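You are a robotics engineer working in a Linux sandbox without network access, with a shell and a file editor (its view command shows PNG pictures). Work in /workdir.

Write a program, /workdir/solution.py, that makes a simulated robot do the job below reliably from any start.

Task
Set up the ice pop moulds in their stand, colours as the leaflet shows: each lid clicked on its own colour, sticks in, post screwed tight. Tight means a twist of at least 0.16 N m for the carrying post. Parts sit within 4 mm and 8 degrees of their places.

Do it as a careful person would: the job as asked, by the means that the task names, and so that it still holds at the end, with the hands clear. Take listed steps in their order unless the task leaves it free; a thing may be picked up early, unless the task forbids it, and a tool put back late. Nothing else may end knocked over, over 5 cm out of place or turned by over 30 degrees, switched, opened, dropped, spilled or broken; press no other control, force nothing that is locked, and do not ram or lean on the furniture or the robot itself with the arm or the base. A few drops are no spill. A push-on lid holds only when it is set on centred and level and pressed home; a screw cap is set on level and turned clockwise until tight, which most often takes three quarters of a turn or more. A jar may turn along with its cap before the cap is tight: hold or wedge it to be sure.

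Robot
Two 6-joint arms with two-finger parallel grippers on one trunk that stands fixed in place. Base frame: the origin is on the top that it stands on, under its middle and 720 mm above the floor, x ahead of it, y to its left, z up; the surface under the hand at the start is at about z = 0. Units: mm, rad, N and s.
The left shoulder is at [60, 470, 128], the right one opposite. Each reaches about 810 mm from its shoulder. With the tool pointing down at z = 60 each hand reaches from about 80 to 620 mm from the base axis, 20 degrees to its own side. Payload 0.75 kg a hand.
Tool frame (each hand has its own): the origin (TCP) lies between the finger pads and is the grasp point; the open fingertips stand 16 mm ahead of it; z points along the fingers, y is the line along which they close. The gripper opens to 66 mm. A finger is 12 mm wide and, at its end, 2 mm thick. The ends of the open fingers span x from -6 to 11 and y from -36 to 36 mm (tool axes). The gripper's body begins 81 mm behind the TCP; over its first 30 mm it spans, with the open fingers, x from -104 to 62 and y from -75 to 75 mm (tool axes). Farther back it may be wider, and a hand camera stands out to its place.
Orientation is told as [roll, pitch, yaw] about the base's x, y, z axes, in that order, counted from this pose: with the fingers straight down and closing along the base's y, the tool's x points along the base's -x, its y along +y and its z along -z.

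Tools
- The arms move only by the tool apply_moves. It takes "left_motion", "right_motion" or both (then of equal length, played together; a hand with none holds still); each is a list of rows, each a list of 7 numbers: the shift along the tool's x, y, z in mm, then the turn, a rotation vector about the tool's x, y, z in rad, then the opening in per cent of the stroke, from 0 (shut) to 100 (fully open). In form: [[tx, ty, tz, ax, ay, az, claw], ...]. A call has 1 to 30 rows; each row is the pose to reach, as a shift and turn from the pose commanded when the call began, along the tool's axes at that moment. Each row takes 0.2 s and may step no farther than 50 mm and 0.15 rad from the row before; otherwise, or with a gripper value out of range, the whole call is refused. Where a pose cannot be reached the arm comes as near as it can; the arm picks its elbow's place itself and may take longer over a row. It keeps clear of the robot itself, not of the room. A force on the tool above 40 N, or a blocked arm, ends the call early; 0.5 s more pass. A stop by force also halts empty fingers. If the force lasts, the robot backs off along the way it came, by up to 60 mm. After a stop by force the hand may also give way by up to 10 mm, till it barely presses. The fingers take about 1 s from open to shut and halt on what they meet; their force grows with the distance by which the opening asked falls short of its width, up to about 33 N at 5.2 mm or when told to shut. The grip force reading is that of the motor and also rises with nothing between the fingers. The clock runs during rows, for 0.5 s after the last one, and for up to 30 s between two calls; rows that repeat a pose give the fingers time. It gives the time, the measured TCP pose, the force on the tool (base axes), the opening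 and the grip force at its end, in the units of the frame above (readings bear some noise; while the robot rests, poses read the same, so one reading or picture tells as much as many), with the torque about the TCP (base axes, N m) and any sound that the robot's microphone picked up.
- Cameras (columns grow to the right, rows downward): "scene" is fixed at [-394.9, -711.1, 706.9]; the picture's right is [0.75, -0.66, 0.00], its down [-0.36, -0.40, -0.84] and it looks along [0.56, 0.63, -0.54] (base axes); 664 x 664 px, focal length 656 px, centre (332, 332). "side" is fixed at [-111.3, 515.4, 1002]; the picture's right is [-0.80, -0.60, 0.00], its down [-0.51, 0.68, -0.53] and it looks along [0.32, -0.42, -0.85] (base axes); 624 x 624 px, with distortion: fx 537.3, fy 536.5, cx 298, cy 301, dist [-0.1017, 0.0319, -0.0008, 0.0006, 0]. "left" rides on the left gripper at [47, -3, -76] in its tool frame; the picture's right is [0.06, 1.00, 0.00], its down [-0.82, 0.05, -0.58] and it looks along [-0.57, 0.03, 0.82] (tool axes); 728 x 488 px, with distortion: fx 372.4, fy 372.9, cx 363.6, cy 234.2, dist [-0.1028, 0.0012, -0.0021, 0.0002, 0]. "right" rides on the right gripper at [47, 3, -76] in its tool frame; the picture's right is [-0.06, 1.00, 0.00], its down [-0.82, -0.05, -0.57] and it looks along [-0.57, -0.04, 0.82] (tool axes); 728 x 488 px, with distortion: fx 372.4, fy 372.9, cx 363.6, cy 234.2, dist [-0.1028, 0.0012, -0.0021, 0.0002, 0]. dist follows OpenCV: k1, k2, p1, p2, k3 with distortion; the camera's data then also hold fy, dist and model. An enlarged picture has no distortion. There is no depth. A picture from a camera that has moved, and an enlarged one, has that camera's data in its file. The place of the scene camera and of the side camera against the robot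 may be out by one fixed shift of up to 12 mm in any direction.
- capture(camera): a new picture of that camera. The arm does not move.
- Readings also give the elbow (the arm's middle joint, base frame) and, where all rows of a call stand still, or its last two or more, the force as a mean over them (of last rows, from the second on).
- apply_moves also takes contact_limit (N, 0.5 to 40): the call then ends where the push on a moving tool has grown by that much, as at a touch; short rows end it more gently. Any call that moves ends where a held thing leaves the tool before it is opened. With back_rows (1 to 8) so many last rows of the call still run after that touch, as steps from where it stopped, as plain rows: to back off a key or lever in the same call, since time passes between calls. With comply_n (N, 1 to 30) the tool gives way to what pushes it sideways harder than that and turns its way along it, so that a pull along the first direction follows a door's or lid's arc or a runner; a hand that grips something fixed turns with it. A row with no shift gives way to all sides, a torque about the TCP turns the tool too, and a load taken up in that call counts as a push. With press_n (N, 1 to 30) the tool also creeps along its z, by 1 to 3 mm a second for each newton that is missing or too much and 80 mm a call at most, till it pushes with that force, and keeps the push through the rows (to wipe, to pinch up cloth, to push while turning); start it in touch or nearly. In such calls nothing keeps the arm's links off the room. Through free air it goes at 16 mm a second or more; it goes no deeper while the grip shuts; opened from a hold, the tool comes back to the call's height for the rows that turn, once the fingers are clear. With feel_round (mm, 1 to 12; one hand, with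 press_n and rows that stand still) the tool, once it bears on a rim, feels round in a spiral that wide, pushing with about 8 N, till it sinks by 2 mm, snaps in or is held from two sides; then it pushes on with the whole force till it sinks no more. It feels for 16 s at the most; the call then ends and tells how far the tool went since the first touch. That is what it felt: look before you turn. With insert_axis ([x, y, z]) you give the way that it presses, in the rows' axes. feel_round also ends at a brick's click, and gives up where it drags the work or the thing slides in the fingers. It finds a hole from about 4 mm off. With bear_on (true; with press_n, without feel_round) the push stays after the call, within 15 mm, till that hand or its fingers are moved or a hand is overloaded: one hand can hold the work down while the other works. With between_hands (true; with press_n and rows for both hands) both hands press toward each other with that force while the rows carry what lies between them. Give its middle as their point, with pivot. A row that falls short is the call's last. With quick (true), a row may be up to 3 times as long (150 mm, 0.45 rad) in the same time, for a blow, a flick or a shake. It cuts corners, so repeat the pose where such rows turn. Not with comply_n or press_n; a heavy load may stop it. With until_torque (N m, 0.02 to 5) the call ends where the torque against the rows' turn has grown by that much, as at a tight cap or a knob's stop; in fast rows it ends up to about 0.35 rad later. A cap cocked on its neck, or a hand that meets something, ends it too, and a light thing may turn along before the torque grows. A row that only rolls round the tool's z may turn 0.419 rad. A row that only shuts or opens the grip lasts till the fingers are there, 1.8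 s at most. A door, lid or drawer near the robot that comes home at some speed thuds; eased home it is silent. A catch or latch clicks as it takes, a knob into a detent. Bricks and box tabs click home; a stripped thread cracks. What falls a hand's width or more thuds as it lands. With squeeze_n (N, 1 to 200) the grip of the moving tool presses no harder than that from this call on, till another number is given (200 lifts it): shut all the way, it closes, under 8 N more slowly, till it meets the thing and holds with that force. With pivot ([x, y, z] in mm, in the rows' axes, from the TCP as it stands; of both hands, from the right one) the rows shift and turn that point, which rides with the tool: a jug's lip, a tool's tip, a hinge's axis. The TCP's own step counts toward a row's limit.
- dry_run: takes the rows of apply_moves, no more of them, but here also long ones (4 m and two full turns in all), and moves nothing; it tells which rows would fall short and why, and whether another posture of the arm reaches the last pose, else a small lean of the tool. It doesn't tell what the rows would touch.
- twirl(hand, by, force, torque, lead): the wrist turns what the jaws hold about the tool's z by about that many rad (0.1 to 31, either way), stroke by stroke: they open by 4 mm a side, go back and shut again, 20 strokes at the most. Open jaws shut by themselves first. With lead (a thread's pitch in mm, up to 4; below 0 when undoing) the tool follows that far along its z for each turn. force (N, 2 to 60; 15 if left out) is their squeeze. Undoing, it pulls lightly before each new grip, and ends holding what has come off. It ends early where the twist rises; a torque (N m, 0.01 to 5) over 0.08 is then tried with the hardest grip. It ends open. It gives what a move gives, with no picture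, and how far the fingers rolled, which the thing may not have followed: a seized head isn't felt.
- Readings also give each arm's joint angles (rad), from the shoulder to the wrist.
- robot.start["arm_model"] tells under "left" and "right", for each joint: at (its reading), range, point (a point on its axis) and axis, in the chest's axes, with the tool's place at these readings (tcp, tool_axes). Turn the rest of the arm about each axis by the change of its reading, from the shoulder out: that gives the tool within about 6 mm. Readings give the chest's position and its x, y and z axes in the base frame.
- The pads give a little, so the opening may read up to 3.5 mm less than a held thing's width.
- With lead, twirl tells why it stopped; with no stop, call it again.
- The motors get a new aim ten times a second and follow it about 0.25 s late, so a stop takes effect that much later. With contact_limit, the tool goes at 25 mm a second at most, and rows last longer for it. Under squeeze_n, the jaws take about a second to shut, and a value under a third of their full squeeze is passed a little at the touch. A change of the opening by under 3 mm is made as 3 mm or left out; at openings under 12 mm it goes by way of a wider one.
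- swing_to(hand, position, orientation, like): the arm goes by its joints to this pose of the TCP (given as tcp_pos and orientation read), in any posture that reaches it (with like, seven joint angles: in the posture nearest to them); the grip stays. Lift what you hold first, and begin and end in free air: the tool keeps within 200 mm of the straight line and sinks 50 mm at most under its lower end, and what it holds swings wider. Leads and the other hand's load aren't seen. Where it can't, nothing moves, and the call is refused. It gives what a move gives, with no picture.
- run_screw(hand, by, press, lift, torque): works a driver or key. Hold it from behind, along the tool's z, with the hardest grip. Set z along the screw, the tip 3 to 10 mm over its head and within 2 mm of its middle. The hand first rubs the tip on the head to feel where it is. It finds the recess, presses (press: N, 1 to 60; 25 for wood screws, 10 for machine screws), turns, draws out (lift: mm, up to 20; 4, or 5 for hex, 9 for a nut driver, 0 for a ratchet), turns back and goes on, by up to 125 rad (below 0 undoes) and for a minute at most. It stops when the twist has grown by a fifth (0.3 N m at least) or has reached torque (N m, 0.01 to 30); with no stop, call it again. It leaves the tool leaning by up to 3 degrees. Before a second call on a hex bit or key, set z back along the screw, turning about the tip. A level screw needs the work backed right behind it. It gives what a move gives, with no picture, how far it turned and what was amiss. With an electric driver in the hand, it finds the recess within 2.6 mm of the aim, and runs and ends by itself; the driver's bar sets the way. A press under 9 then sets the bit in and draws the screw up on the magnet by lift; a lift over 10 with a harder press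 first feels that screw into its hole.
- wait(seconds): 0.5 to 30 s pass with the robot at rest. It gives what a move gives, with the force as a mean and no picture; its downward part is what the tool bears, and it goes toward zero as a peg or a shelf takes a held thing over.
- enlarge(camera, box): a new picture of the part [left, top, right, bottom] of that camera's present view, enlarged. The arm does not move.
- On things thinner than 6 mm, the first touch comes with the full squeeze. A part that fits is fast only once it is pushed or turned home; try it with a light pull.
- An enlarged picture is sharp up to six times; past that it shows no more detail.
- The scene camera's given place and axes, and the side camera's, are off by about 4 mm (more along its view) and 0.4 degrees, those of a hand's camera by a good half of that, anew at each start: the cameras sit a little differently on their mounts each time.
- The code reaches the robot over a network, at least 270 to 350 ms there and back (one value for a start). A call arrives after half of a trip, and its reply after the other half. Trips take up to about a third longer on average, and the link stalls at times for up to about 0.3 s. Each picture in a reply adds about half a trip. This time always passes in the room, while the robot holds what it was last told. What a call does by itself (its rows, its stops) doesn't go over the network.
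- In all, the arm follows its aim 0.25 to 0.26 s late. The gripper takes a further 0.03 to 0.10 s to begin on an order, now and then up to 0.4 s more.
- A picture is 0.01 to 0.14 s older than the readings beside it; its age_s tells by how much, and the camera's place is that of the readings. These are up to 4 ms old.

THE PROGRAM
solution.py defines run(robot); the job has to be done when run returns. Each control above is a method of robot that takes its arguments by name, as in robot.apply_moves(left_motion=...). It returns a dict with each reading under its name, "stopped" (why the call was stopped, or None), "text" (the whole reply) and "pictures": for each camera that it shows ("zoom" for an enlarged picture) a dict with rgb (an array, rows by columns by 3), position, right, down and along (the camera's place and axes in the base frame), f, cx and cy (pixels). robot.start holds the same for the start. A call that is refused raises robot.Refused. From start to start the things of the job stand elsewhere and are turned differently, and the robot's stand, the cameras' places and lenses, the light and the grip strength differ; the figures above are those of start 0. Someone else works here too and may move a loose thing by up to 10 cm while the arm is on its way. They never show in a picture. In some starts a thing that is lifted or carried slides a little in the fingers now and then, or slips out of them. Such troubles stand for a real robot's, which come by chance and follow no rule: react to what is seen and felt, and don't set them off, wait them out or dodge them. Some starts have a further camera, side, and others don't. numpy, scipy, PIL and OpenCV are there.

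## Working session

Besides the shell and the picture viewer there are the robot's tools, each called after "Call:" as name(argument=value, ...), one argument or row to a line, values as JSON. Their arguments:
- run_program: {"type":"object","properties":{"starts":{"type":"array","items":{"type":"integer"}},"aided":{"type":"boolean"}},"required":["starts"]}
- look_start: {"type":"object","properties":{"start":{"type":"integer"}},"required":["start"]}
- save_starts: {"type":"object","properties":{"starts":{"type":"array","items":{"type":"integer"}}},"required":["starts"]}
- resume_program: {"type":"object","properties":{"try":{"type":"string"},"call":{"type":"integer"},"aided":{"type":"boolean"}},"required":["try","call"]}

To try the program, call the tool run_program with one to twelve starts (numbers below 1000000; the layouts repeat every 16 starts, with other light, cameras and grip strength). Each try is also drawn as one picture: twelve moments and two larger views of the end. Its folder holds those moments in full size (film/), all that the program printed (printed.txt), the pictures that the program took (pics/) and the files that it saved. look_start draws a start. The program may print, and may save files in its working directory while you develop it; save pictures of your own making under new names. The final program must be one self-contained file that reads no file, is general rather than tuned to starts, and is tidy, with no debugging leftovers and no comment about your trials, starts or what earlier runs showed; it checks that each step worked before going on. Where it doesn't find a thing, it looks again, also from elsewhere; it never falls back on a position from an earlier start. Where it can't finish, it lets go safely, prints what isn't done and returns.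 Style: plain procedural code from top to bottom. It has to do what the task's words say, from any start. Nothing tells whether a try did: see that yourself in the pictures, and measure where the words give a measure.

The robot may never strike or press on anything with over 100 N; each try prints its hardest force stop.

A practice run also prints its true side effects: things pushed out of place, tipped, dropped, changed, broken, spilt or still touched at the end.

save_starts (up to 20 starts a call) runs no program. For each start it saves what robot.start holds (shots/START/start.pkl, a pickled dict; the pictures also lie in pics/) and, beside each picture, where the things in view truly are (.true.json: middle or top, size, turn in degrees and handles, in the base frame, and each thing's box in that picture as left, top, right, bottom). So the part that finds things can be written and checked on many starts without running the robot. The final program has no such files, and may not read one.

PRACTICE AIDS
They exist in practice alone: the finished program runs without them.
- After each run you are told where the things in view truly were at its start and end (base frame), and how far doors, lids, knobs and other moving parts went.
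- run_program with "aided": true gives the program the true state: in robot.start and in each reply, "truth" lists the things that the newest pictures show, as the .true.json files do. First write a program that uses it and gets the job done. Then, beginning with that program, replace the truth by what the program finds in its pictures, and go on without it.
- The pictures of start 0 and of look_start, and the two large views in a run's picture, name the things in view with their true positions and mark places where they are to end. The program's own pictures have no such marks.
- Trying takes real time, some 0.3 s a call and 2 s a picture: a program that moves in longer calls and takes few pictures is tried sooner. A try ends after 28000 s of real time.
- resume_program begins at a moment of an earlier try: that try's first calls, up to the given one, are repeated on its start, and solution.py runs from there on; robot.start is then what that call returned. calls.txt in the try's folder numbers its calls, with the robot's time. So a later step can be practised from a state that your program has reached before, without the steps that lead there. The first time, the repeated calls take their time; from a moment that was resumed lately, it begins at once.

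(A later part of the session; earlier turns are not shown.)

```bash
cd /workdir && cat src/f_find.py src/j_watch.py
```

```text
# ---------------------------------------------------------------- finding things

CELL = 3.0
TABLE = np.stack(np.meshgrid(np.arange(-60, 700, CELL), np.arange(-630, 630, CELL), [0.0]), -1)[:, :, 0]


def screens_for(view, but=()):
    """What may hide things in a view: the fingers and the other known things."""
    screens = [(t["form"], t["T"], 2.0) for name, t in things.items() if name not in but]
    if view["camera"] in HANDS:
        screens.append((finger_shape(round(view["width"])), view["tool"], 1.0))
    return screens


def middle_of(name):
    return apply(things[name]["T"], things[name]["form"]["middle"])


def overhead_edges(views, z):
    """The views' edges, laid onto the level plane at height z and averaged."""
    total, weight = 0, 0.7
    for view in views:
        P = TABLE + (0, 0, z)
        near = norm(P - view["T"][:3, 3], axis=2) < (600 if view["camera"] in HANDS else 2000)
        seen = cv2.erode((visible(view, P) * near).astype(np.float32), np.ones((5, 5)))[..., None]
        total = total + edge_tensor(lookup(lab_map(view), pixels(view, P))) * seen
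        weight = weight + seen
    return cv2.GaussianBlur(total / weight, (0, 0), 1.0)


def flat_candidates(views, form, z, count):
    """The poses on the table at which the edges of a shape's top, at height z, fit the views best."""
    A = overhead_edges(views, z)
    ends = form["ends"][(abs(form["ends"][:, :, 2] - z) < 0.1).all(1)]
    X = np.vstack([np.linspace(a, b, int(norm(a - b) / CELL) + 1) for a, b in ends])
    N = np.vstack([np.tile(unit(np.cross(UP, b - a)), (int(norm(a - b) / CELL) + 1, 1)) for a, b in ends])
    half = int(norm(X[:, :2], axis=1).max() / CELL) + 2
    best, best_yaw = np.full(A.shape[:2], -1.0), np.zeros(A.shape[:2])
    for yaw in np.radians(np.arange(0, 360, 3)):
        at = (X @ rot_z(yaw).T / CELL + half).round().astype(int)
        score = 0
        for k in range(3):
            kernel = np.zeros((2 * half + 1,) * 2, np.float32)
            np.add.at(kernel, (at[:, 1], at[:, 0]), edge_strength(np.eye(3)[k], N @ rot_z(yaw).T) / len(X))
            score = score + cv2.filter2D(A[..., k], -1, kernel, borderType=cv2.BORDER_CONSTANT)
        best_yaw = np.where(score > best, yaw, best_yaw)
        best = np.maximum(score, best)
    found = []
    for _ in range(count):
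        i, j = np.unravel_index(best.argmax(), best.shape)
        found.append(flat(*TABLE[i, j, :2], best_yaw[i, j]))
        best[max(i - 5, 0):i + 6, max(j - 5, 0):j + 6] = -1
    return found


def fit_alone(view, name, form, T, sigma, colour=None, coarse=True):
    """Fit a thing in one view; sigma is (sideways, up, tilt, turn), about its middle."""
    side, up, tilt, turn = sigma
    return fit([view], form, colour, T, shift(*apply(T, form["middle"])), (side, side, up, tilt, tilt, turn),
               [screens_for(view, [name])], coarse)


def find_flat(views, name, form, z):
    """Find a grey thing with a flat top anywhere on the table; it gives the best fit."""
    fits = []
    for T in flat_candidates(views, form, z, 3):
        P = apply(T, form["corners"])
        for view in sorted(views, key=lambda v: -visible(v, P).sum() / norm(v["T"][:3, 3] - T[:3, 3]) ** 0.5)[:3]:
            fits.append(fit_alone(view, name, form, T, (5, 1, 0.005, 0.03)))
    return max(fits, key=lambda f: f["quality"] * f["seen"] ** 0.5)


def weight_in(view, P, but=()):
    """How much a view tells about the points P: nothing where they are hidden, little from afar."""
    eye = view["T"][:3, 3]
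    weight = visible(view, P) * np.clip(330 / norm(P - eye, axis=-1), 0, 1) ** 2
    if weight.any():
        weight *= ~hidden(eye, P.reshape(-1, 3), screens_for(view, but)).reshape(weight.shape)
    return weight


def colours_at(views, P, colours, but=()):
    """How much of each colour the views show at the points P."""
    total, weight = np.zeros((len(colours),) + P.shape[:-1]), 0.15
    for view in views:
        w = weight_in(view, P, but)
        if w.any():
            total += [w * at_points(view, colour_map(view, colour), P) for colour in colours]
            weight = weight + w
    return total / weight


def best_views(views, name, T, form, count):
    P = apply(T, form["skin"][::len(form["skin"]) // 30 + 1])
    return sorted(views, key=lambda view: -weight_in(view, P, [name]).sum())[:count]


def find_leaflet(views):
    """Find the leaflet by its plan of the stand; it gives the pose, the colours in the slots' order and how sure they are."""
    spot, steps = np.array([500.0, 0, 0]), np.array([8, 8, 0.17])
    for counts in ((16, 55, 3), (4, 4, 5)):
        grid = spot + steps * np.array(list(itertools.product(*[range(-n, n + 1) for n in counts])))
        cells = PANEL - PANEL[6] * (1, 1, 0)
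        P = np.einsum("nij,kj->nki", Rotation.from_euler("z", grid[:, 2]).as_matrix(), cells) + grid[:, None] * (1, 1, 0)
        seen = colours_at(views, P, COLOURS + ("dark",), things)
        best = (seen[:6, :, :6].max(2).sum(0) + seen[6, :, 6]).argmax()
        spot, steps = grid[best], steps / 4
    T = flat(*spot) @ shift(*PANEL[6] * (-1, -1, 0))
    near = best_views(views, "leaflet", T, FORMS["leaflet"], 5)
    T = fit(near, FORMS["leaflet"], None, T, flat(*spot), (4, 4, 0.5, 0.002, 0.002, 0.05), [screens_for(v) for v in near])["T"]
    seen = seen[:6, best, :6]
    order = max(itertools.permutations(range(6)), key=lambda order: seen[order, range(6)].sum())
    return T, [COLOURS[k] for k in order], seen[order, range(6)].min()


def patches(view, colour, ease=0.0):
    """The convex outlines of the patches of a colour."""
    mask = (colour_map(view, colour, ease) > 0.5).astype(np.uint8)
    for step in (cv2.MORPH_OPEN, cv2.MORPH_CLOSE):
        mask = cv2.morphologyEx(mask, step, np.ones((3, 3)))
    contours = cv2.findContours(mask * clear_map(view), cv2.RETR_EXTERNAL, cv2.CHAIN_APPROX_SIMPLE)[0]
    return [cv2.convexHull(c).astype(np.float32) for c in contours if cv2.contourArea(c) > 40]


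def vivid_and_pale_patches(view, colour):
    """The patches of a colour, and those that grow by much when glare is allowed for."""
    vivid = patches(view, colour)
    return vivid + [pale for pale in patches(view, colour, 0.1) if not any(
        cv2.intersectConvexConvex(pale, patch)[0] > 0.75 * cv2.contourArea(pale) for patch in vivid)]


def centroid(polygon):
    m = cv2.moments(polygon)
    return np.array([m["m10"], m["m01"]]) / max(m["m00"], 1e-6)


def supports(view, u, height, but):
    """The levels on which a thing might rest whose middle, that high over its foot, is seen at the pixel u."""
    levels = np.arange(110.0, 0, -1)
    feet = at_height(view, np.tile(u, (len(levels), 1)), levels + height) - (0, 0, height + 0.5)
    inside = np.zeros(len(levels), bool)
    for name, thing in things.items():
        if name not in but and thing["kind"] not in ("robot", "leaflet"):
            P = apply(inv(thing["T"]), feet)
            for planes in thing["form"]["bulk"]:
                inside |= (P @ planes[:, :3].T + planes[:, 3]).max(1) < 0
    return [0.0] + list(levels[inside][:1])


def guesses(view, name, kind, colour, fallen):
    """Resting poses of a thing whose coloured part would look like a patch in the view, each with its likeness."""
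    form, out = FORMS[kind], []
    rests = RESTS[kind][:1] if kind == "lid" and not fallen else RESTS[kind]
    for patch, rest in itertools.product(vivid_and_pale_patches(view, colour), rests):
        paint = apply(rest, form["paint"])
        middle = (paint.min(0) + paint.max(0)) / 2
        area, u = cv2.contourArea(patch), centroid(patch)
        for floor in supports(view, u, middle[2], [name]) if fallen else [0.0]:
            spot = at_height(view, u, floor + middle[2])[0]
            if not (-90 < spot[0] < WALL and abs(spot[1]) < 680):
                continue
            found = []
            for yaw in np.radians(np.arange(0, 180 if abs(rest[2, 2]) > 0.999 else 360, 12)):
                T = pose(rot_z(yaw), spot) @ shift(*-middle)
                hull = cv2.convexHull(pixels(view, apply(T, paint)).astype(np.float32))
                size = cv2.contourArea(hull)
                if not 0.4 < area / size < 2.5:
                    break
                off = u - centroid(hull)
                common = cv2.intersectConvexConvex(hull + off.astype(np.float32), patch)[0]
                found.append((min(common / (area + size - common), 1), shift(*at_height(view, u + off, spot[2])[0] - spot) @ T @ rest))
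            out += sorted(found, key=lambda f: -f[0])[:1]
    return [(likeness, T) for likeness, T in out if likeness > 0.55]


def agreement(views, name, kind, colour, T):
    """How well the views bear out a thing at the pose T: about 1 if it is there."""
    score, count = 0, 8
    for view in views:
        edge = outline(view, FORMS[kind], T, screens_for(view, [name]), 80)
        if len(edge["X"]) >= 4:
            u, n = edge_pixels(view, (inv(view["T"]) @ T)[None], edge)
            score += outline_score(view, edge, u, n, colour, 1.5)[0]
            count += len(edge["X"])
    return score / count


def head_spots(views, name, colour, height, fallen):
    """The points at which the views agree best on a small patch of a colour: on the table, or on and about the furniture."""
    P = TABLE[::2, ::2] + (np.arange(13 if fallen else 1) * 9 + height)[:, None, None, None] * UP
    wanted = np.zeros(P.shape[:3], bool)
    wanted[:3] = True
    for thing in things.values():
        if thing["kind"] in ("stand", "block", "tray"):
            Q, (low, high) = apply(inv(thing["T"]), P), thing["form"]["box"]
            wanted |= ((Q > low - 60) & (Q < high + 55)).all(-1)
    share = np.zeros(P.shape[:3])
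    for k, where in enumerate(wanted):
        if where.any():
            share[k][where] = colours_at(views, P[k][where], [colour], [name])[0]
    share = gaussian_filter(share, (0, 1.2, 1.2))
    share -= 0.7 * uniform_filter(share, (1, 13, 13)) + 0.001 * P[..., 2]
    top = (share == maximum_filter(share, (3, 7, 7))) & (share > 0.15)
    return sorted(zip(P[top], share[top]), key=lambda peak: -peak[1])[:30]


def streak(views, name, spot, length):
    """The direction from a spot along which the views show a pale streak of that length best, and how well."""
    yaw, slope = np.radians(np.mgrid[0:360:5, -70:71:5]).reshape(2, -1)
    ways = np.c_[np.cos(yaw) * np.cos(slope), np.sin(yaw) * np.cos(slope), np.sin(slope)]
    ways = ways[spot[2] + length * ways[:, 2] > -8]
    P = spot + ways[:, None] * np.linspace(22, length - 6, 7)[:, None]
    total, weight = 0, 4.0
    for view in views:
        sight_line = unit(spot - view["T"][:3, 3])
        side = np.cross(ways, sight_line)[:, None]
        pale, left, right = (at_points(view, colour_map(view, "pale"), P + k * unit(side)) for k in (0, 14, -14))
        seen = visible(view, P) * norm(side, axis=2)
        total, weight = total + (seen * (pale - (left + right) / 2)).sum(1), weight + seen.sum(1)
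    return ways[(total / weight).argmax()], (total / weight).max()


def head_guesses(views, name, kind, colour, fallen):
    """Poses of a post or stick with its thick end where the views agree on its colour; a fallen one may lean."""
    rest, length = RESTS[kind][0], dict(post=111, stick=86)[kind]
    head, found = apply(rest, (0, 0, length)), []
    for spot, share in head_spots(views, name, colour, head[2], fallen):
        near = sorted(views, key=lambda view: -weight_in(view, spot + circle(40, 0), [name]).sum())[:4]
        way, plain = streak(near, name, spot, length) if fallen else (np.zeros(3), 0)
        found.append((share + 2 * plain, spot, way, near))
    out = []
    for _, spot, way, near in sorted(found, key=lambda f: -f[0])[:6]:
        if spot[2] < head[2] + 10 and abs(way[2]) < 0.2:
            poses = [flat(*spot[:2], yaw, head[2]) @ shift(*-head) @ rest for yaw in np.radians(np.arange(0, 360, 6))]
        else:
            across = unit(np.cross(UP, way))
            T = pose(np.c_[across, np.cross(across, way), -way], spot) @ flat(0, 0, np.pi / 2 * (kind == "post"))
            poses = [T @ shift(0, 0, slide - length) @ end for slide in range(-32, 33, 4)
                     for end in (np.eye(4), pose(rot_x(np.pi), (0, 0, 108)))]
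        out.append(max(poses, key=lambda T: agreement(near[:3], name, kind, colour, T)))
    return out


def painted_guesses(views, name, kind, colour, fallen):
    """The likeliest few poses of a coloured part."""
    found = [guess for view in views for guess in guesses(view, name, kind, colour, fallen)]
    if not found:
        return []
    paint = FORMS[kind]["paint"]
    core = 0.3 * paint.mean(0) + 0.7 * paint[::len(paint) // 12]
    filled = colours_at(views, np.array([apply(T, core) for _, T in found]), [colour], [name])[0].mean(1)
    out = []
    for k in np.argsort(-filled * [likeness ** 2 for likeness, _ in found])[:12]:
        T = found[k][1]
        if filled[k] > 0.35 and all(norm(T[:3, 3] - U[:3, 3]) > 8 or angle(T[:3, 2], U[:3, 2]) > 0.3 for U in out):
            out.append(T)
    return out[:4]


def could_rest(name, kind, T):
    """Whether a part could lie so: not in the table or the robot, and flat unless it leans on something."""
    form = FORMS[kind]
    lowest = apply(T, form["corners"])[:, 2].min()
    if lowest < -6 or gap(form, T, FORMS["robot"], np.eye(4)) < -14:
        return False
    if lowest < 8 and min(angle(T[2, :3], rest[2, :3]) for rest in RESTS[kind]) < 0.12 or kind == "post" and lowest < 8:
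        return True
    return min(gap(form, T, t["form"], t["T"]) for other, t in things.items() if other != name) < 4


def right_way_up(view, name, T):
    """Whether a lid that lies level shows the shading of its plug just if it is taken to be upside down."""
    rings = [ring(20 + d, 8.3 + d, 17 if T[2, 2] > 0 else 4) for d in np.arange(-2, 2.6, 0.5)]
    P = apply(T, [np.linspace(R, np.roll(R, 1, 0), 6).reshape(-1, 3) for R in rings])
    light = at_points(view, lab_map(view)[..., 0], P)
    steps = (np.ptp(light, axis=0) / (light.mean(0) + 10))[weight_in(view, P[4], [name]) > 0]
    return abs(T[2, 2]) < 0.8 or (len(steps) > 8 and np.median(steps) > 0.07) == (T[2, 2] < 0)


def find_loose(views, name, kind, colour, fallen=False):
    """Find a loose part; it gives the pose and how well the views agree with it."""
    form, best = FORMS[kind], (None, 0.0)
    for T in (painted_guesses if colour in HUES else head_guesses)(views, name, kind, colour, fallen):
        near = best_views(views, name, T, form, 4)
        fits = [fit_alone(near[0], name, form, T, (3, 1, 0.01, 0.15), colour),
                fit(near[:3], form, colour, T, shift(*apply(T, form["middle"])), (6, 6, 8, 0.25, 0.25, 0.25),
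                    [screens_for(view, [name]) for view in near])]
        for found, trust in zip(fits, (1.0, 0.85 if colour in HUES or fallen else 0.7)):
            if fallen and colour not in HUES:
                axis = apply(found["T"], np.arange(5, 110, 10)[:, None] * UP)
                trust *= min(1, sum((weight_in(view, axis, [name]) > 0).mean() for view in near) / 1.3) ** 0.5
            trust *= 0.8 ** sum(norm(apply(found["T"], form["middle"]) - spot) < 15 for spot in doubts[name])
            if kind == "lid" and fallen and not right_way_up(near[0], name, found["T"]):
                trust *= 0.6
            if could_rest(name, kind, found["T"]):
                best = max(best, (found["T"], trust * agreement(near, name, kind, colour, found["T"])), key=lambda b: b[1])
        if best[1] > 1.05 and not fallen:
            break
    return best


# ---------------------------------------------------------------- keeping track of things

chance = np.random.default_rng(0)


def looks_of(name):
    """The shape that a thing shows, and the names of the things that make it up."""
    if things[name]["kind"] == "mould" and guests(name):
        return FORMS["capped"], [name] + guests(name)
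    return things[name]["form"], [name]


def exposure(hand, T, name):
    """The share of a thing's outline that a hand's camera would see from the tool pose T."""
    arm = arms[hand]
    form, but = looks_of(name)
    view = dict(open_views[hand], T=T @ arm["mount"], tool=T, width=arm["width"])
    screens = screens_for(view, but + [arm["holds"]])
    if arm["holds"]:
        screens.append((things[arm["holds"]]["form"], T @ arm["grip"], 2.0))
    edge = outline(view, form, things[name]["T"], screens, 100)
    return len(edge["X"]) / edge["whole"]


def colours_of(name):
    """The colours to know a thing by; under glare only its edges are left."""
    colour = things[name]["colour"]
    return (colour, None) if colour in HUES else (colour,)


def refit(view, name, sigma, T=None):
    """Fit a thing anew and, if it was seen well, take over its pose; sigma is (sideways, up, tilt, turn)."""
    thing = things[name]
    form, but = looks_of(name)
    T = thing["T"] if T is None else T
    side, up, tilt, turn = sigma
    top = apply(T, (0, 0, PLATE if name == "stand" else GRIP_HEIGHT.get(thing["kind"], 40)))
    for colour in colours_of(name):
        found = fit([view], form, colour, T, shift(*top), (side, side, up, tilt, tilt, turn), [screens_for(view, but)])
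        needed = 0.4 if name == "post" else 0.5 if colour else 0.72 if thing["colour"] else 0.6
        if found["quality"] > needed and found["count"] > 20:
            move_thing(name, found["T"])
            return True
    return False


def sight_thing(view, name, rough):
    """Measure a thing from close by, and its holder along with it; it tells whether the thing is there."""
    thing, host = things[name], things[name]["host"]
    if name in ("stand", "block"):
        return refit(view, name, (4.5, 2, 0.012, 0.02) if rough else (2, 1.5, 0.012, 0.012), level(thing["T"]))
    if host is None:
        return refit(view, name, (6, 3, 0.025, 0.12) if rough else (2, 1.5, 0.02, 0.03))
    if thing["kind"] == "lid":
        return sight_thing(view, host, rough)
    if thing["kind"] == "post" or host not in ("stand", "block"):
        seen = sight_thing(view, host, rough)
        return (seen or not rough) and refit(view, name, (1.2, 0.6, 0.02, 0.03), things[host]["T"] @ thing["seat"])
    holder = level(things[host]["T"]) if rough else things[host]["T"]
    if not refit(view, name, (4, 2, 0.015, 0.03) if rough else (1.5, 1.2, 0.015, 0.025), holder @ thing["seat"]):
        return False
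    found, top = thing["T"], (0, 0, GRIP_HEIGHT[thing["kind"]])
    move_thing(host, shift(*apply(found, top) - apply(holder @ thing["seat"], top)) @ holder)
    move_thing(name, found)
    return True


def sight_load(view, rough):
    """Measure how the held thing sits in the fingers."""
    arm = arms[view["camera"]]
    name = arm["holds"]
    thing = things[name]
    pivot = view["tool"] @ shift(*held_point(thing["kind"], arm["grip"]))
    steady, slid = np.array((1.2, 0.4, 1.2, 0.015, 0.025, 0.015)), np.array((5, 0.8, 5, 0.06, 0.12, 0.06))
    spreads = (steady, slid) if rough else (0.6 * steady, 0.5 * slid, slid)
    form, but = looks_of(name)
    for colour, sigma in itertools.product(colours_of(name), spreads):
        found = fit([view], form, colour, view["tool"] @ arm["grip"], pivot, sigma, [screens_for(view, but)])
        if found["quality"] > dict(post=0.4, stick=0.55).get(thing["kind"], 0.68) and found["count"] > 20:
            arm["grip"] = inv(view["tool"]) @ found["T"]
            move_thing(name, found["T"])
            return True
    return False


def is_loose(name):
    thing = things[name]
    return thing["kind"] in RESTS and thing["host"] is None and all(arm["holds"] != name for arm in arms.values())


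def strays(view):
    """The colours of those patches on the table that no known thing explains."""
    found = []
    known = [(t["form"], t["T"], 8.0) for t in things.values()]
    for colour in COLOURS:
        for patch in patches(view, colour):
            spot = at_height(view, centroid(patch), 0)
            if cv2.contourArea(patch) > 400 and norm(spot - view["T"][:3, 3]) < 330 and spot[0, 0] > -60 \
                    and not hidden(view["T"][:3, 3], spot, known)[0]:
                found.append(colour)
    return found


def sight_neighbours(view, name):
    """Measure the loose parts round a thing anew; those that have been moved count as lost."""
    for other in [n for n in things if n != name and is_loose(n) and norm(middle_of(n) - middle_of(name)) < 140]:
        thing = things[other]
        in_view = (weight_in(view, apply(thing["T"], thing["form"]["paint"]), [other]) > 0).mean()
        if in_view > 0.6 and not sight_thing(view, other, True):
            lose(other, False)
    for colour in strays(view):
        for other in [n for n in things if n != name and is_loose(n) and things[n]["colour"] == colour]:
            lose(other, False)


def free_seats(name, kind):
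    """The seats into which a lost part may have dropped."""
    lids = [(colour + " lid", STICK_SEAT) for colour in COLOURS if colour + " lid" in done]
    seats = dict(mould=[("stand", T) for T in SLOTS], stick=[("block", T) for T in STICK_SEATS] + lids)
    return [seat for seat in seats.get(kind, ()) if seat[0] in things and is_free(seat, name)]


def sits_in(views, name, seat):
    """Whether a lost part's outline fits a seat in the views that show the seat."""
    part = lost[name]
    fits = [fit_alone(view, name, part["form"], seat_pose(seat), (2.5, 3, 0.03, 0.05), part["colour"])
            for view in best_views(views, name, seat_pose(seat), part["form"], 4)]
    qualities = [found["quality"] for found in fits if found["seen"] > 0.2]
    return len(qualities) > 1 and np.mean(qualities) > 0.78


def recall_part(views, name):
    """Enter a lost part again if the views show it; one that fell must be plainer the fewer they are."""
    part = lost[name]
    kind = part["kind"]
    for seat in free_seats(name, kind) if part["fallen"] else ():
        if sits_in(views, name, seat):
            add_thing(name, kind, seat[1], lost.pop(name)["colour"], seat[0])
            return
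    T, sure = find_loose(views, name, kind, part["colour"] or "pale", part["fallen"])
    if sure > SURE[kind] + 0.06 * max(4 - len(views), 0) * part["fallen"]:
        add_thing(name, kind, T, lost.pop(name)["colour"])


def nearer_hand(point):
    """The hand to look at a point with: the nearer one, unless it holds something."""
    return min(HANDS, key=lambda hand: norm(point - SHOULDERS[hand]) + 400 * bool(arms[hand]["holds"]))


def look_about(robot, point, count):
    """Look at the table round a point, from one side after another; after each look it yields the views so far."""
    hand = nearer_hand(point)
    P = np.vstack([circle(r, 15, *point[:2], n=6 + r // 10) for r in (10, 50, 100, 150)])
    table, seen, views = sight(open_views[hand], P), np.zeros(len(P)), []
    for _ in range(count):
        k, view = look_out(robot, hand, table @ 0.4 ** seen * chance.uniform(0.8, 1, len(table)))
        views.append(view)
        seen += np.minimum(3 * table[k], 1)
        table[norm(lookouts(hand)[:, :3, 3] - lookouts(hand)[k, :3, 3], axis=1) < 5] = 0
        yield views


def find_again(robot, name):
    """Look for a lost part, first round its last place and then all over the table."""
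    lost[name]["searches"] += 1
    for views in look_about(robot, apply(lost[name]["T"], lost[name]["form"]["middle"]), 4):
        if len(views) > 1:
            recall_part(views, name)
        if name not in lost:
            return
    for hand in HANDS:
        if not arms[hand]["holds"]:
            sweep(robot, views, hand, 5)
            recall_part(views + [look(robot, camera) for camera in fixed_cameras], name)
            if name not in lost:
                return
    lost[name]["fallen"] = True
    raise Failed("the %s cannot be found" % name)


def find_holder_again(robot, name):
    """Look for the stand or the block round its last place, and take its contents along."""
    old = things[name]["T"]
    for views in look_about(robot, old[:3, 3], 4):
        if sight_thing(views[-1], name, True):
            return
        inside = {other: things.pop(other) for other in [n for n in things if n != name and rides_on(n, name)]}
        found = find_flat(views, name, things[name]["form"], PLATE if name == "stand" else 41)
        things.update(inside)
        if found["quality"] > 0.55 and norm(found["T"][:3, 3] - old[:3, 3]) < 150:
            T = level(found["T"])
            move_thing(name, T @ HALF_TURN if name == "stand" and T[:3, 0] @ old[:3, 0] < 0 else T)
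            return
    raise Failed("the %s cannot be found" % name)


def mould_lean(view, name, slot):
    """The twist about its slot by which a mould stands off upright, as a list that is empty if the view does not show it."""
    form, but = looks_of(name)
    T = things["stand"]["T"] @ slot
    found = fit([view], form, things[name]["colour"], T, T @ shift(0, 0, DEPTH["mould"]), (0.9, 0.9, 0.6, 0.12, 0.08, 0.03),
                [screens_for(view, [other for other in things if rides_on(other, name)])])
    return [found["x"]] if found["quality"] > 0.6 and found["count"] > 30 else []


def inspect_stand(robot):
    """Look at the stand from several sides; a mould that leans in its slot is to be put in anew."""
    slots = {name: things[name]["seat"] for name in guests("stand") if name in done and name != "post"}
    leans = {name: [] for name in slots}
    for views in look_about(robot, things["stand"]["T"][:3, 3], 5 if slots else 0):
        if sight_thing(views[-1], "stand", True):
            for name, slot in slots.items():
                leans[name] += mould_lean(views[-1], name, slot)
    for name, slot in slots.items():
        if len(leans[name]) > 1 and norm(np.median(leans[name], axis=0)[3:5]) > 0.08:
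            print("the %s leans" % name)
            plate = shift(0, 0, DEPTH["mould"])
            things[name]["seat"] = slot @ plate @ twist(np.median(leans[name], axis=0)) @ inv(plate)
            move_thing(name, things["stand"]["T"] @ things[name]["seat"])
            done.discard(name)
```

```bash
cd /workdir && cat src/i_plan.py src/k_act.py src/l_job.py
```

```text
# ---------------------------------------------------------------- choosing grips

# A hold is (height on the part, widths along its x and y, how far the fingertips pass it); the first is the one for fitting.
HOLDS = dict(mould=((86, (56, 32), 10), (45, (47.6, 23), 7), (14, (45, 20), 6)), lid=((13, (56, 32), 2.8),),
             stick=((94, (19.6, 7.8), 10), (74, (19.6, None), 10), (20, (10.9, None), 8)),
             post=((68, (None, 16), 7), (20, (None, 16), 7), (111, (None, 30), 7)))
GRIP_HEIGHT = {kind: holds[0][0] for kind, holds in HOLDS.items()}
TILTS = (0, 5, 10, 16, 24, 34, 45, 57, 70, 90, 110, 123, 135, 146, 160, 180)
POST_TILTS = (52, 60, 68, 76, 90, 110)
DEPTH = dict(mould=PLATE - MOULD_SEAT, lid=LID_PLUG, stick=STICK_BLADE, post=3.0)
ENDWISE_COST = dict(mould=0.2, lid=0.2, stick=0.4, post=0.0)
PAD_MIDDLE, SPARE, HOVER, BACK = 4.0, 10.0, 22.0, 50.0
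ASKEW = [(lean, turn) for turn in (0, 0.22, -0.22) for lean in (0, 0.14, -0.14)][1:]
ONE_GO, DRAG = 2.2, 60.0

setbacks = collections.defaultdict(list)


def held_point(kind, grip):
    """Where the fingers take hold of a part at this pose in the tool's frame."""
    return apply(grip, (0, 0, apply(inv(grip), (PAD_MIDDLE, 0, 16 - HOLDS[kind][0][2]))[2]))


@functools.lru_cache(None)
def grips(kind):
    """The ways to hold a part: (hand, the tool's pose in the part's frame, width, cost).

    A flat stick and an upturned lid need a shallower grip that keeps the fingertips off the table.
    """
    found = []
    tilts = sorted({sign * tilt for tilt in (POST_TILTS if kind == "post" else TILTS) for sign in (1, -1)} - {-180})
    for (height, widths, past), axis, sign, tilt in itertools.product(HOLDS[kind], (0, 1), (1, -1), tilts):
        spare = height != GRIP_HEIGHT[kind]
        if widths[axis] is None or spare and abs(tilt) not in (70, 90, 110, 135, 180):
            continue
        R = rot_z(np.pi / 2 * (sign if axis == 0 else 1 - sign)) @ rot_y(np.radians(tilt)) @ FINGERS_DOWN
        cost = ENDWISE_COST[kind] * (axis == 0) + 2.0 * spare
        depths = [(past, cost)]
        lean = np.radians(abs(abs(tilt) - (90 if kind == "stick" else 180)))
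        if axis == 0 and kind in ("stick", "lid") and 0.1 * (kind == "lid") <= lean < 0.9:
            depths.append(((3.4 - 6 * np.sin(lean)) / np.cos(lean), cost + 1.6))
        for depth, cost in depths:
            G = pose(R, (0, 0, height)) @ shift(-PAD_MIDDLE, 0, depth - 16)
            if gap(hand_shape(round(widths[axis] + SPARE)), G, FORMS[kind], np.eye(4)) > 1.5:
                found += [(hand, G, widths[axis], cost) for hand in HANDS]
    return found


def fitting_cost(hand, kind, G):
    """The cost of fitting a part in this grip: the camera should see its foot, and a lid wants a straight push."""
    if abs(apply(G, held_point(kind, inv(G)))[2] - GRIP_HEIGHT[kind]) > 12:
        return np.inf
    camera = G @ arms[hand]["mount"]
    view = dict(open_views[hand], T=camera)
    blind = not in_picture(view, np.array([(0, 0, 0), (0, 0, -15)]), 20).all()
    if kind == "stick":
        return np.inf if blind else 6.0 * (angle(camera[:3, 3], UP) < 0.12)
    return 2.5 * blind + (kind == "lid") * (angle(G[:3, 2], -UP) / 0.24) ** 2


def seat_pose(place):
    """A place is (host, the pose in the host's frame), or with no host a pose on the table."""
    host, T = place
    return things[host]["T"] @ T if host else T


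def probes(kind, place, G):
    """The tool's poses for taking or leaving a part: at it, backed off, and lifted."""
    at = seat_pose(place) @ G
    lift = (DEPTH[kind] if place[0] else 0) + HOVER
    return np.array([at, at @ shift(0, 0, -BACK / 2), at @ shift(0, 0, -BACK), shift(0, 0, lift) @ at])


def floor_under(kind, place):
    """The table's height as a part that lies on it shows it."""
    lowest = apply(seat_pose(place), FORMS[kind]["corners"])[:, 2].min()
    return lowest if lowest < 5 else 0.0


def reach_cost(hand, kind, place, G):
    """The cost of the arm's posture for each of the grips G at a place; it is endless where the hand would be in the table."""
    tools = probes(kind, place, G)
    least = leeway(hand, joints_for(hand, tools)).min(0)
    lean = np.arccos(np.clip(-tools[0, :, 2, 2], -1, 1))
    lowest = (tools[0, :, 2, :3] @ hand_shape(30)["corners"].T).min(1) + tools[0, :, 2, 3] - floor_under(kind, place)
    return np.where((least > 0.02) & (lean < 1.4) & (lowest > -1), 3 * np.maximum(0.2 - least, 0) + (lean / 0.75) ** 2, np.inf)


def setback_cost(name, tools):
    """The cost of those tool poses at which something has gone wrong with this part before."""
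    return sum(0.7 * (norm((tools - T) * (100, 100, 100, 1), axis=(1, 2)) < 20) for T in setbacks[name])


def crowding_cost(name, place, hand, G, width, needed=1):
    """The cost of other things coming near the hand at a place, or hiding the place from its camera."""
    kind, but = things[name]["kind"], [other for other in things if rides_on(other, name)]
    marks = apply(seat_pose(place), np.vstack([ring(12, 6, DEPTH[kind] + 3), ring(5, 3, GRIP_HEIGHT[kind])]))
    screens = [(t["form"], t["T"], 1.0) for other, t in things.items() if other not in but]
    least, shade = 8.0, 0.0
    for T in probes(kind, place, G):
        least = min(least, clearance(hand, T, width + SPARE, None, but, floor_under(kind, place)))
        if least < needed:
            return np.inf
        shade += hidden((T @ arms[hand]["mount"])[:3, 3], marks, screens).mean()
    return 0.06 * (8 - least) ** 2 + shade


def roomiest_pick(name, hand, G, width):
    """The cost and pose of taking a part in a grip; a loose one may be taken a little askew."""
    kind, place = things[name]["kind"], place_of(name)
    best = crowding_cost(name, place, hand, G, width), G
    point = shift(*held_point(kind, inv(G)))
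    for lean, turn in () if place[0] else ASKEW:
        cost = 6 * abs(lean) + 4 * abs(turn)
        askew = G @ point @ pose(rot_x(lean) @ rot_z(turn)) @ inv(point)
        if cost < best[0] and reach_cost(hand, kind, place, askew[None])[0] < np.inf:
            best = min(best, (cost + crowding_cost(name, place, hand, askew, width), askew), key=lambda b: b[0])
    return best


def both_ways(host, T):
    return [(host, T), (host, T @ HALF_TURN)]


def is_free(place, name):
    """Whether no other part takes up a place."""
    return all(other == name or norm(things[other]["seat"][:3, 3] - place[1][:3, 3]) > 10 for other in guests(place[0]))


def table_places(name, rests):
    """Free places on the table, between the two arms, where a part can be put down in one of these resting poses."""
    form = things[name]["form"]
    others = [t for other, t in things.items() if other != name]
    spots = list(itertools.product(range(110, 171, 30), range(-120, 121, 30)))
    spots += list(itertools.product((110, 190, 270, 350, 430), (-360, -270, -190, 190, 270, 360)))
    places = []
    for (x, y), rest in itertools.product(spots, rests):
        column = np.array([(x, y, 5.0), (x, y, 50.0)])
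        room = min(distance(t["form"], t["T"], column, 90.0) for t in others)
        for yaw in np.radians(np.arange(0, 360, 30)) if room > (30 if rest is rests[0] else 60) else ():
            T = flat(x, y, yaw) @ rest
            if room > norm(apply(rest, form["corners"])[:, :2], axis=1).max() + 14 or \
                    min(gap(form, T, t["form"], t["T"]) for t in others) > 14:
                places += [(None, T)] if abs(rest[2, 2]) > 0.9 else both_ways(None, T)
    return places


def relay_rests(name):
    """How a part may lie on its way. A post or stick that is not taken off the table is let go just over it, for the fingertips' sake."""
    kind, T = things[name]["kind"], things[name]["T"]
    if kind in ("mould", "lid"):
        return RESTS[kind][:1 if T[2, 2] > 0.9 else 3]
    lies_flat = abs(T[2, 2]) < 0.15 and T[2, 3] < 16
    return [shift(0, 0, 0 if lies_flat else 8) @ RESTS[kind][0]]


def cheapest_chain(cost, goals, relay):
    """The cheapest row of (place, grip) entries that leads from the first place to one of the next so many."""
    held, chains = cost[0], [[(0, g)] for g in range(cost.shape[1])]
    best = (np.inf, None)
    for _ in range(4):
        total = held + cost
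        via, arrival = total.argmin(1), total.min(1)
        p = 1 + arrival[1:goals + 1].argmin()
        if arrival[p] < best[0]:
            best = (arrival[p], chains[via[p]] + [(p, via[p])])
        arrival[:goals + 1] = np.inf
        total = arrival[:, None] + cost + relay
        held = total.min(0)
        chains = [chains[via[p]] + [(p, via[p]), (p, g)] for g, p in enumerate(total.argmin(0))]
    return best


def plan(name, goals, relays):
    """The first leg of the best way to bring a part to one of the goals: (cost, hand, grip, width, place), or None."""
    thing = things[name]
    kind = thing["kind"]
    choices = grips(kind) + [(hand, inv(arm["grip"]), arm["span"], 0) for hand, arm in arms.items() if arm["holds"] == name]
    here = place_of(name)
    fitting = np.array([fitting_cost(hand, kind, G) for hand, G, _, _ in choices])
    G, left = np.array([c[1] for c in choices]), np.array([c[0] == "left" for c in choices])
    rows, crowding, picks = [], {}, list(G)
    for places in ([here] + goals, None):
        places = places or [here] + goals + relays + table_places(name, relay_rests(name))
        for place in places[len(rows):]:
            row = np.array([c[3] for c in choices]) + (fitting if place[0] and rows else 0)
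            row += setback_cost(name, seat_pose(place) @ G)
            row[left] += reach_cost("left", kind, place, G[left])
            row[~left] += reach_cost("right", kind, place, G[~left])
            rows.append(row)
        cost = np.array(rows)
        if len(choices) > len(grips(kind)):
            cost[0], cost[0, -1], crowding[0, len(choices) - 1] = np.inf, 0, 0
        for entry, more in crowding.items():
            cost[entry] += more
        while True:
            total, chain = cheapest_chain(cost, len(goals), 1.5)
            unknown = [entry for entry in chain or () if entry not in crowding]
            if not unknown:
                break
            p, g = unknown[0] if unknown[0][0] == 0 else unknown[-1]
            if p == 0:
                crowding[p, g], picks[g] = roomiest_pick(name, *choices[g][:3])
            else:
                crowding[p, g] = crowding_cost(name, places[p], *choices[g][:3])
            cost[p, g] += crowding[p, g]
        if total < ONE_GO:
            break
    if chain:
        (_, g), (p, _) = chain[:2]
        return total, choices[g][0], picks[g], choices[g][2], places[p]


def plan_drag(name):
    """The best way to slide a part into the open by its top: (hand, the tool's pose in the part's frame, shift), or None."""
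    thing = things[name]
    kind, form, T = thing["kind"], thing["form"], thing["T"]
    others = [t for other, t in things.items() if other != name]
    column = apply(T, (0, 0, dict(mould=50, lid=8, stick=80, post=68)[kind])) + np.arange(60, -1, -1.0)[:, None] * UP
    top = next(p for p in column if distance(form, T, p[None]) < 0.5)
    turns = [rot_z(side) @ rot_y(lean) @ rot_z(yaw) for lean, sides in ((0, 1), (0.3, 8), (0.6, 8))
             for side in np.arange(sides) * np.pi / 4 for yaw in np.arange(8) * np.pi / 4]
    G = inv(T) @ np.array([pose(R @ FINGERS_DOWN, top) for R in turns]) @ shift(-PAD_MIDDLE, 0, -16)

    def room(way):
        return min(distance(t["form"], t["T"], apply(T, form["skin"]) + way, 70.0) for t in others)

    ways = [way for way in circle(DRAG, 0, n=16) if min(room(share * way) for share in (0.25, 0.5, 0.75)) > min(room(0), 2) - 1.5]
    for way in sorted(ways, key=room, reverse=True)[:5]:
        places = [(None, T), (None, shift(*way) @ T)]
        costs = np.array([sum(reach_cost(hand, kind, place, G) for place in places) + setback_cost(name, T @ G) for hand in HANDS])
        for h, g in zip(*np.unravel_index(costs.argsort(None), costs.shape)):
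            if costs[h, g] < np.inf and all(crowding_cost(name, place, HANDS[h], G[g], 2 - SPARE, 3) < np.inf for place in places):
                return HANDS[h], G[g], way


# ---------------------------------------------------------------- picking and placing

# The heights over its seat to which a part is lowered in turn, each with how far it may stay above.
WAYS_IN = dict(mould=[(DEPTH["mould"] - 14, 4.5), (0, 4.5)], lid=[(1, 4.5)],
               stick=[(DEPTH["stick"] - 8, 4.5), (0, 14)], post=[(-1, 4.5)])


def squared_up(grip, kind):
    """The pose of a part in the tool's frame once the fingers have centred and straightened it; a rim only turns."""
    axis = abs(grip[1, :2]).argmax()
    across = grip[:3, axis] * np.sign(grip[1, axis])
    if kind == "post":
        across = unit(np.array([0, 1, 0]) - grip[1, 2] * grip[:3, 2])
    point = held_point(kind, grip)
    turn = np.cross(across, (0, 1, 0))
    if kind in ("mould", "lid"):
        turn = turn @ grip[:3, 2] * grip[:3, 2]
    return shift(point[0], 0, point[2]) @ twist(np.r_[0, 0, 0, turn]) @ shift(*-point) @ grip


def holder_of(name):
    return holder_of(things[name]["host"]) if things[name]["host"] else name


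def place_of(name):
    host = things[name]["host"]
    return host, inv(things[host]["T"]) @ things[name]["T"] if host else things[name]["T"]


def back_off(robot, hand):
    glide(robot, hand, tool(hand) @ shift(0, 0, -BACK))


def missed(robot, name):
    """Deal with a thing that is not where it was."""
    holder = holder_of(name)
    if holder in ("stand", "block"):
        find_holder_again(robot, holder)
        if holder == "stand":
            inspect_stand(robot)
    else:
        doubts[name].append(middle_of(name))
        lose(name, False)
    return Failed("the %s is not where it was" % name)


def pick(robot, hand, name, G, width):
    thing, arm = things[name], arms[hand]
    kind, opening = thing["kind"], min(width + SPARE, STROKE)
    arm["claw"] = opening
    travel(robot, hand, thing["T"] @ G @ shift(0, 0, -BACK))
    view = look(robot, hand)
    if not sight_thing(view, name, True):
        raise missed(robot, name)
    sight_neighbours(view, name)
    for other in [other for other in lost if not lost[other]["fallen"]]:
        recall_part([view], other)
    check_room(hand, name, place_of(name), G, width)
    at = thing["T"] @ G
    if norm(apply(inv(at), tool(hand)[:3, 3])[:2]) > 2.5:
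        glide(robot, hand, at @ shift(0, 0, -0.7 * BACK))
    check_move(hand, glide(robot, hand, at), at, 6)
    if not sight_thing(look(robot, hand), name, False):
        back_off(robot, hand)
        raise Failed("the %s is not between the fingers" % name)
    if norm(settle(robot, hand, thing["T"] @ G, held_point(kind, inv(G)), 0.9)) > 3.5:
        back_off(robot, hand)
        raise Failed("the fingers do not come to rest at the %s" % name)
    grip = squared_up(inv(tool(hand)) @ thing["T"], kind)
    set_jaws(robot, hand, 0)
    if not width - 5 < arm["width"] < width + 2:
< truncated lines 308-332 >
...sees past its load to a thing."""
    poses = [T @ shift(x, y, 0) for x, y in itertools.product((0, 35, 65), (0, 45, -45, 65, -65))]
    poses = [shift(0, 0, max(T[2, 3] - U[2, 3], 0)) @ U for U in poses]
    worth = [exposure(hand, U, name) - norm(U[:3, 3] - T[:3, 3]) / 400 for U in poses]
    for k in np.argsort(worth)[::-1]:
        if leeway(hand, joints_for(hand, poses[k])) > 0.02 and clearance_now(hand, poses[k]) > 6:
            return poses[k]
    return T


def check_room(hand, name, place, G, width):
    if crowding_cost(name, place, hand, G, width, -1) == np.inf:
        raise Failed("there is no room for that grip on the %s" % name)


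def line_up(robot, hand, place, entry):
    """Bring the load's foot just over a place, guided by the hand's camera."""
    arm = arms[hand]
    load = things[arm["holds"]]
    check_room(hand, arm["holds"], place, inv(arm["grip"]), arm["span"])
    hover = over(hand, place, entry + HOVER)
    covers = place[0] and load["kind"] == "lid"
    travel(robot, hand, peeking(hand, hover, place[0]) if covers else hover)
    for height, rough in ((6, True), (3, False)):
        if load["kind"] == "stick" and not rough:
            view = look_closely(robot, hand, apply(load["T"], np.vstack([load["form"]["corners"], ring(28, 16, -6)])))
        else:
            view = look(robot, hand)
        if not sight_load(view, rough) and place[0]:
            raise Failed("the %s cannot be made out in the hand" % arm["holds"])
        if place[0] and (rough or not covers) and not sight_thing(view, place[0], rough) and rough:
            raise missed(robot, place[0])
        check_room(hand, arm["holds"], place, inv(arm["grip"]), arm["span"])
        if covers and rough:
            travel(robot, hand, over(hand, place, entry + HOVER - 8))
        error = settle(robot, hand, over(hand, place, entry + height), arm["grip"][:3, 3], 1.2 if rough else 0.7)
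    if place[0] and (norm(error[:2]) > 3 or abs(error[2]) > 5):
        glide(robot, hand, over(hand, place, entry + HOVER))
        raise Failed("the %s does not come to rest over its place" % arm["holds"])


def lower(robot, hand, place, height, slack):
    """Lower the load to a height over its place; it tells whether it got there."""
    reply = glide(robot, hand, over(hand, place, height), 10, 0)
    return not reply["stopped"] and height_over(hand, place) < height + slack


def let_go(robot, hand, place):
    arm = arms[hand]
    name, arm["holds"] = arm["holds"], None
    set_jaws(robot, hand, min(arm["span"] + SPARE, STROKE))
    things[name].update(host=place[0], seat=place[1])
    move_thing(name, seat_pose(place))
    back_off(robot, hand)


def press(robot, hand, force):
    """Push straight down with that force."""
    aim = arms[hand]["aim"]
    return send(robot, hand, [aim] * 14, press_n=force, insert_axis=(-aim[2, :3]).tolist())


def click_lid(robot, hand, name, G):
    """Press a lid that lies on its mould with the fingertips, on both sides of its slot, until it clicks."""
    across = G[:3, 1].round()
    ahead = unit(G[:3, 2] - G[:3, 2] @ across * across)
    R = np.c_[np.cross(across, ahead), across, ahead]
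    lower_corner = np.array([PAD_MIDDLE + np.clip(-40 * R[2, 0], -5, 5), 0, 16])
    for force, aside in ((24, 0), (27, 3), (27, -3), (30, 0)):
        set_jaws(robot, hand, 0.55 * arms[hand]["span"])
        T = things[name]["T"] @ pose(R, (0, 0, 22)) @ shift(aside, 0, 0) @ shift(*-lower_corner)
        settle(robot, hand, T, lower_corner)
        del sounds[:]
        press(robot, hand, force)
        back_off(robot, hand)
        if "snap" in sounds:
            return True
        sight_thing(look(robot, hand), name, True)
    return False


def put(robot, hand, place):
    name = arms[hand]["holds"]
    kind = things[name]["kind"]
    entry = DEPTH[kind] if place[0] else 0
    line_up(robot, hand, place, entry)
    del sounds[:]
    for height, slack in WAYS_IN[kind] if place[0] else [(-1, 9)]:
        if not lower(robot, hand, place, height, slack):
            glide(robot, hand, over(hand, place, entry + HOVER), 12, 0)
            raise Failed("the %s did not go in" % name)
    if kind == "lid" and place[0]:
        press(robot, hand, 22)
    let_go(robot, hand, place)
    if not sight_thing(look(robot, hand), name, True):
        lose(name, True)
        raise Failed("the %s did not stay in its place" % name)
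    if kind == "lid" and place[0] and "snap" not in sounds and not click_lid(robot, hand, name, inv(arms[hand]["grip"])):
        raise Failed("the %s did not click" % name)


def carry(robot, name, hand, G, width, place):
    """Pick a part, unless it is held already, and put it in a place; the tool's pose at a failure is kept."""
    if arms[hand]["holds"] != name:
        setbacks[name].append(things[name]["T"] @ G)
        pick(robot, hand, name, G, width)
        setbacks[name].pop()
    setbacks[name].append(over(hand, place, 0))
    put(robot, hand, place)
    setbacks[name].pop()


def drag(robot, name):
    """Slide a part that no hand can grip into the open, with the shut fingertips pressed lightly on its top."""
    found = plan_drag(name)
    if not found:
        raise Failed("no hand can get at the %s as it lies" % name)
    hand, G, way = found
    arm, thing = arms[hand], things[name]
    setbacks[name].append(thing["T"] @ G)
    arm["claw"] = 2.0
    travel(robot, hand, thing["T"] @ G @ shift(0, 0, -BACK))
    if not sight_thing(look(robot, hand), name, True):
        raise missed(robot, name)
    settle(robot, hand, shift(0, 0, 6) @ thing["T"] @ G, (PAD_MIDDLE, 0, 16), 1.5)
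    press(robot, hand, 5)
    aims = [shift(*way * max(k, 0) / 10) @ arm["aim"] for k in range(-7, 11)]
    send(robot, hand, aims, press_n=5, insert_axis=(-arm["aim"][2, :3]).tolist())
    move_thing(name, shift(*way) @ thing["T"])
    glide(robot, hand, shift(0, 0, HOVER) @ tool(hand))


def put_down(robot, hand):
    """Leave what a hand holds at a free place: at rest if the grip allows, else just as it hangs, or failing that right below."""
    arm = arms[hand]
    name = arm["holds"]
    corners = things[name]["form"]["corners"]
    hanging = pose(FINGERS_DOWN) @ arm["grip"]
    for rests in (relay_rests(name), [shift(0, 0, 2 - min(apply(hanging, corners)[:, 2].min(), -17)) @ hanging]):
        leg = arm["holds"] and plan(name, table_places(name, rests), [])
        if leg:
            attempt(carry, robot, name, *leg[1:])
    if arm["holds"]:
        T = tool(hand)
        while clearance_now(hand, T) > 4 and apply(T @ arm["grip"], corners)[:, 2].min() > 4:
            T = shift(0, 0, -3) @ T
        glide(robot, hand, T, 10, 0)
        let_go(robot, hand, (None, things[name]["T"]))
        lose(name, True)


# ---------------------------------------------------------------- screwing the post on

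TIGHT, KNOB_GRIP, KNOB_OPENING = 0.16, 121.0, 44.0
POST_SET_ON, POST_HOME = PLATE + 9, PLATE + 5
STROKE_BEGIN, STROKE_TURN, LEAST_TURN = -2.0, 3.6, 10.0


def on_knob(hand, height=0.0):
    """The tool's pose at that height over the post's knob, with the wrist rolled back for a stroke."""
    q = joints_for(hand, tool_pose(*apply(things["post"]["T"], (0, 0, KNOB_GRIP + height))))
    q[5] = STROKE_BEGIN + arms[hand]["offset"][5]
    return forward(hand, q)


def roll(robot, hand, by, count, **options):
    """Roll the wrist in so many rows; it gives the reply and the torque against a clockwise turn."""
    arm = arms[hand]
    rows = [[0, 0, 0, 0, 0, by * min(k / count, 1), 100 * arm["claw"] / STROKE] for k in range(1, min(count + 4, 31))]
    reply = note(robot.apply_moves(**{hand + "_motion": rows}, **options))
    arm["aim"] = arm["aim"] @ flat(0, 0, by)
    if reply["stopped"] or options:
        take_aim(robot, hand)
    return reply, reply[hand + "_torque"][2]


def sight_post(robot, hand):
    """Measure the stand and the post on it from above; it gives the height of the post's foot."""
    view = look(robot, hand)
    if not sight_thing(view, "stand", True):
        raise missed(robot, "stand")
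    stand = things["stand"]["T"]
    if not refit(view, "post", (0.5, 3, 0.01, 0.01)):
        lose("post", True)
        raise Failed("the post does not stand on its stud")
    height = apply(inv(stand), things["post"]["T"][:3, 3])[2]
    move_thing("post", stand @ shift(0, 0, np.clip(height, POST_HOME - 1, POST_SET_ON + 1)))
    return height


def tighten(robot, hand):
    """Bear on the knob and turn it in small steps; it tells whether the twist came well over what is asked."""
    send(robot, hand, [shift(0, 0, -1.5) @ arms[hand]["aim"]])
    return any(roll(robot, hand, 0.04, 1)[1] > 2 * TIGHT + 0.01 for _ in range(15))


def close_on_knob(robot, hand):
    """Take the knob between the fingers; it tells whether they hold it."""
    glide(robot, hand, on_knob(hand))
    sight_post(robot, hand)
    settle(robot, hand, on_knob(hand))
    set_jaws(robot, hand, 0)
    return 26 < arms[hand]["width"] < 34


def undo_post(robot, hand, by):
    """Turn a post that has jammed on its thread back by at least that much."""
    for _ in range(int(by / STROKE_TURN) + 1):
        roll(robot, hand, STROKE_BEGIN + STROKE_TURN - arms[hand]["read"][5], 12)
        set_jaws(robot, hand, 0)
        roll(robot, hand, -STROKE_TURN, 26)
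        set_jaws(robot, hand, KNOB_OPENING)


def screw_post(robot):
    """Turn the post clockwise by its knob, stroke by stroke, until it is tight."""
    hand = max(HANDS, key=lambda hand: leeway(hand, joints_for(hand, on_knob(hand, 25))))
    arm, post = arms[hand], things["post"]
    arm["claw"] = KNOB_OPENING
    travel(robot, hand, on_knob(hand, 35))
    sight_post(robot, hand)
    for _ in range(11):
        tight = False
        if close_on_knob(robot, hand):
            begin = arm["read"][5]
            stopped = roll(robot, hand, STROKE_TURN, 30, press_n=6, until_torque=0.11)[0]["stopped"]
            tight = stopped and tighten(robot, hand)
            post["turned"] = post.get("turned", 0) + arm["read"][5] - begin
        set_jaws(robot, hand, KNOB_OPENING)
        if tight and post["turned"] > LEAST_TURN:
            break
        if tight:
            undo_post(robot, hand, post.pop("turned") + 1)
        roll(robot, hand, STROKE_BEGIN - arm["read"][5], 12)
    back_off(robot, hand)
    height = sight_post(robot, hand)
    if not tight or height > (POST_SET_ON + POST_HOME) / 2 + 1:
        if height > POST_SET_ON - 1.5:
            done.discard("post")
        raise Failed("the post did not screw home")


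# ---------------------------------------------------------------- the job

MOST_TRIES = 12

tries = collections.Counter()


def post_tasks(order):
    """A task is (part, goals, places where it may be left on the way)."""
    goals = [("stand", flat(0, 0, yaw, POST_SET_ON)) for yaw in np.radians(np.arange(0, 360, 15))]
    return [] if "post" in done else [("post", goals, [])]


def mould_tasks(order):
    tasks = []
    for k in (2, 5, 1, 4, 0, 3):
        name = order[k] + " mould"
        free = [[place for place in both_ways("stand", slot) if is_free(place, name)] for slot in SLOTS]
        if name not in done and free[k]:
            tasks.append((name, free[k], sum(free[:k] + free[k + 1:], [])))
    return tasks


def lid_tasks(order):
    return [(c + " lid", both_ways(c + " mould", LID_SEAT), []) for c in order
            if c + " mould" in done and c + " lid" not in done]


def stick_tasks(order):
    """The lid farthest from the block is filled first, if need be by way of a nearer one."""
    lids = [c + " lid" for c in order if {c + " mould", c + " lid"} <= done]
    lids.sort(key=lambda lid: -norm(middle_of(lid) - middle_of("block")))
    empty = [both_ways(lid, STICK_SEAT) for lid in lids if not guests(lid)]
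    if not empty:
        return []
    return [(name, empty[0], sum(empty[1:], [])) for name in STICKS if name not in done]


def next_leg(tasks):
    """The first leg of the first task that can be done in one go, else of the cheapest: (leg, task)."""
    best = None
    for task in tasks:
        leg = plan(*task)
        if leg and (best is None or leg[0] < best[0][0]):
            best = leg, task
            if leg[0] < ONE_GO:
                break
    return best


def work_off(robot, open_tasks, order):
    """Do the tasks of one step, a leg at a time, until none is left that can be done."""
    last = None
    while True:
        for name in list(lost):
            if name in lost and lost[name]["searches"] < 2:
                attempt(find_again, robot, name)
        tasks = [task for task in open_tasks(order) if task[0] in things and tries[task[0]] < MOST_TRIES]
        busy = [hand for hand in HANDS if arms[hand]["holds"]]
        if busy:
            tasks = [task for task in tasks if task[0] == arms[busy[0]]["holds"]]
        found = next_leg(sorted(tasks, key=lambda task: task[0] != last))
        if found:
            (_, hand, G, width, place), (last, goals, _) = found
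            tries[last] += 1
            if attempt(carry, robot, last, hand, G, width, place) and any(place is goal for goal in goals):
                done.add(last)
        elif busy:
            if not attempt(put_down, robot, busy[0]) and arms[busy[0]]["holds"]:
                return
        elif any(is_loose(task[0]) for task in tasks):
            name = next(task[0] for task in tasks if is_loose(task[0]))
            tries[name] += MOST_TRIES // 3
            attempt(drag, robot, name)
            if name in things:
                lose(name, True)
        elif not any(part["searches"] < 2 for part in lost.values()):
            return


def what_is_left(tight):
    left = [] if tight else ["the post is not screwed tight"]
    for colour in COLOURS:
        if colour + " mould" not in done:
            left.append("the %s mould is not in its slot" % colour)
        if colour + " lid" not in done:
            left.append("the %s lid is not clicked on" % colour)
        if not guests(colour + " lid"):
            left.append("the %s lid has no stick" % colour)
    return left


def fit_post(robot, order):
    """Set the post on its stud and screw it tight; it tells whether that worked."""
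    for _ in range(4):
        work_off(robot, post_tasks, order)
        if "post" in done and attempt(screw_post, robot):
            return True
    return False


def run(robot):
    order, tight = [], False
    for _ in range(3 if attempt(survey, robot, order) else 0):
        tight = tight or fit_post(robot, order)
        for open_tasks in (mould_tasks, lid_tasks, stick_tasks):
            work_off(robot, open_tasks, order)
        attempt(inspect_stand, robot)
        if not what_is_left(tight):
            break
        tries.subtract(dict.fromkeys(tries, MOST_TRIES // 3))
        for part in lost.values():
            part["searches"] = 1
    for hand in HANDS:
        attempt(park, robot, hand)
    left = what_is_left(tight)
    print("not done: " + "; ".join(left) if left else "done")
```

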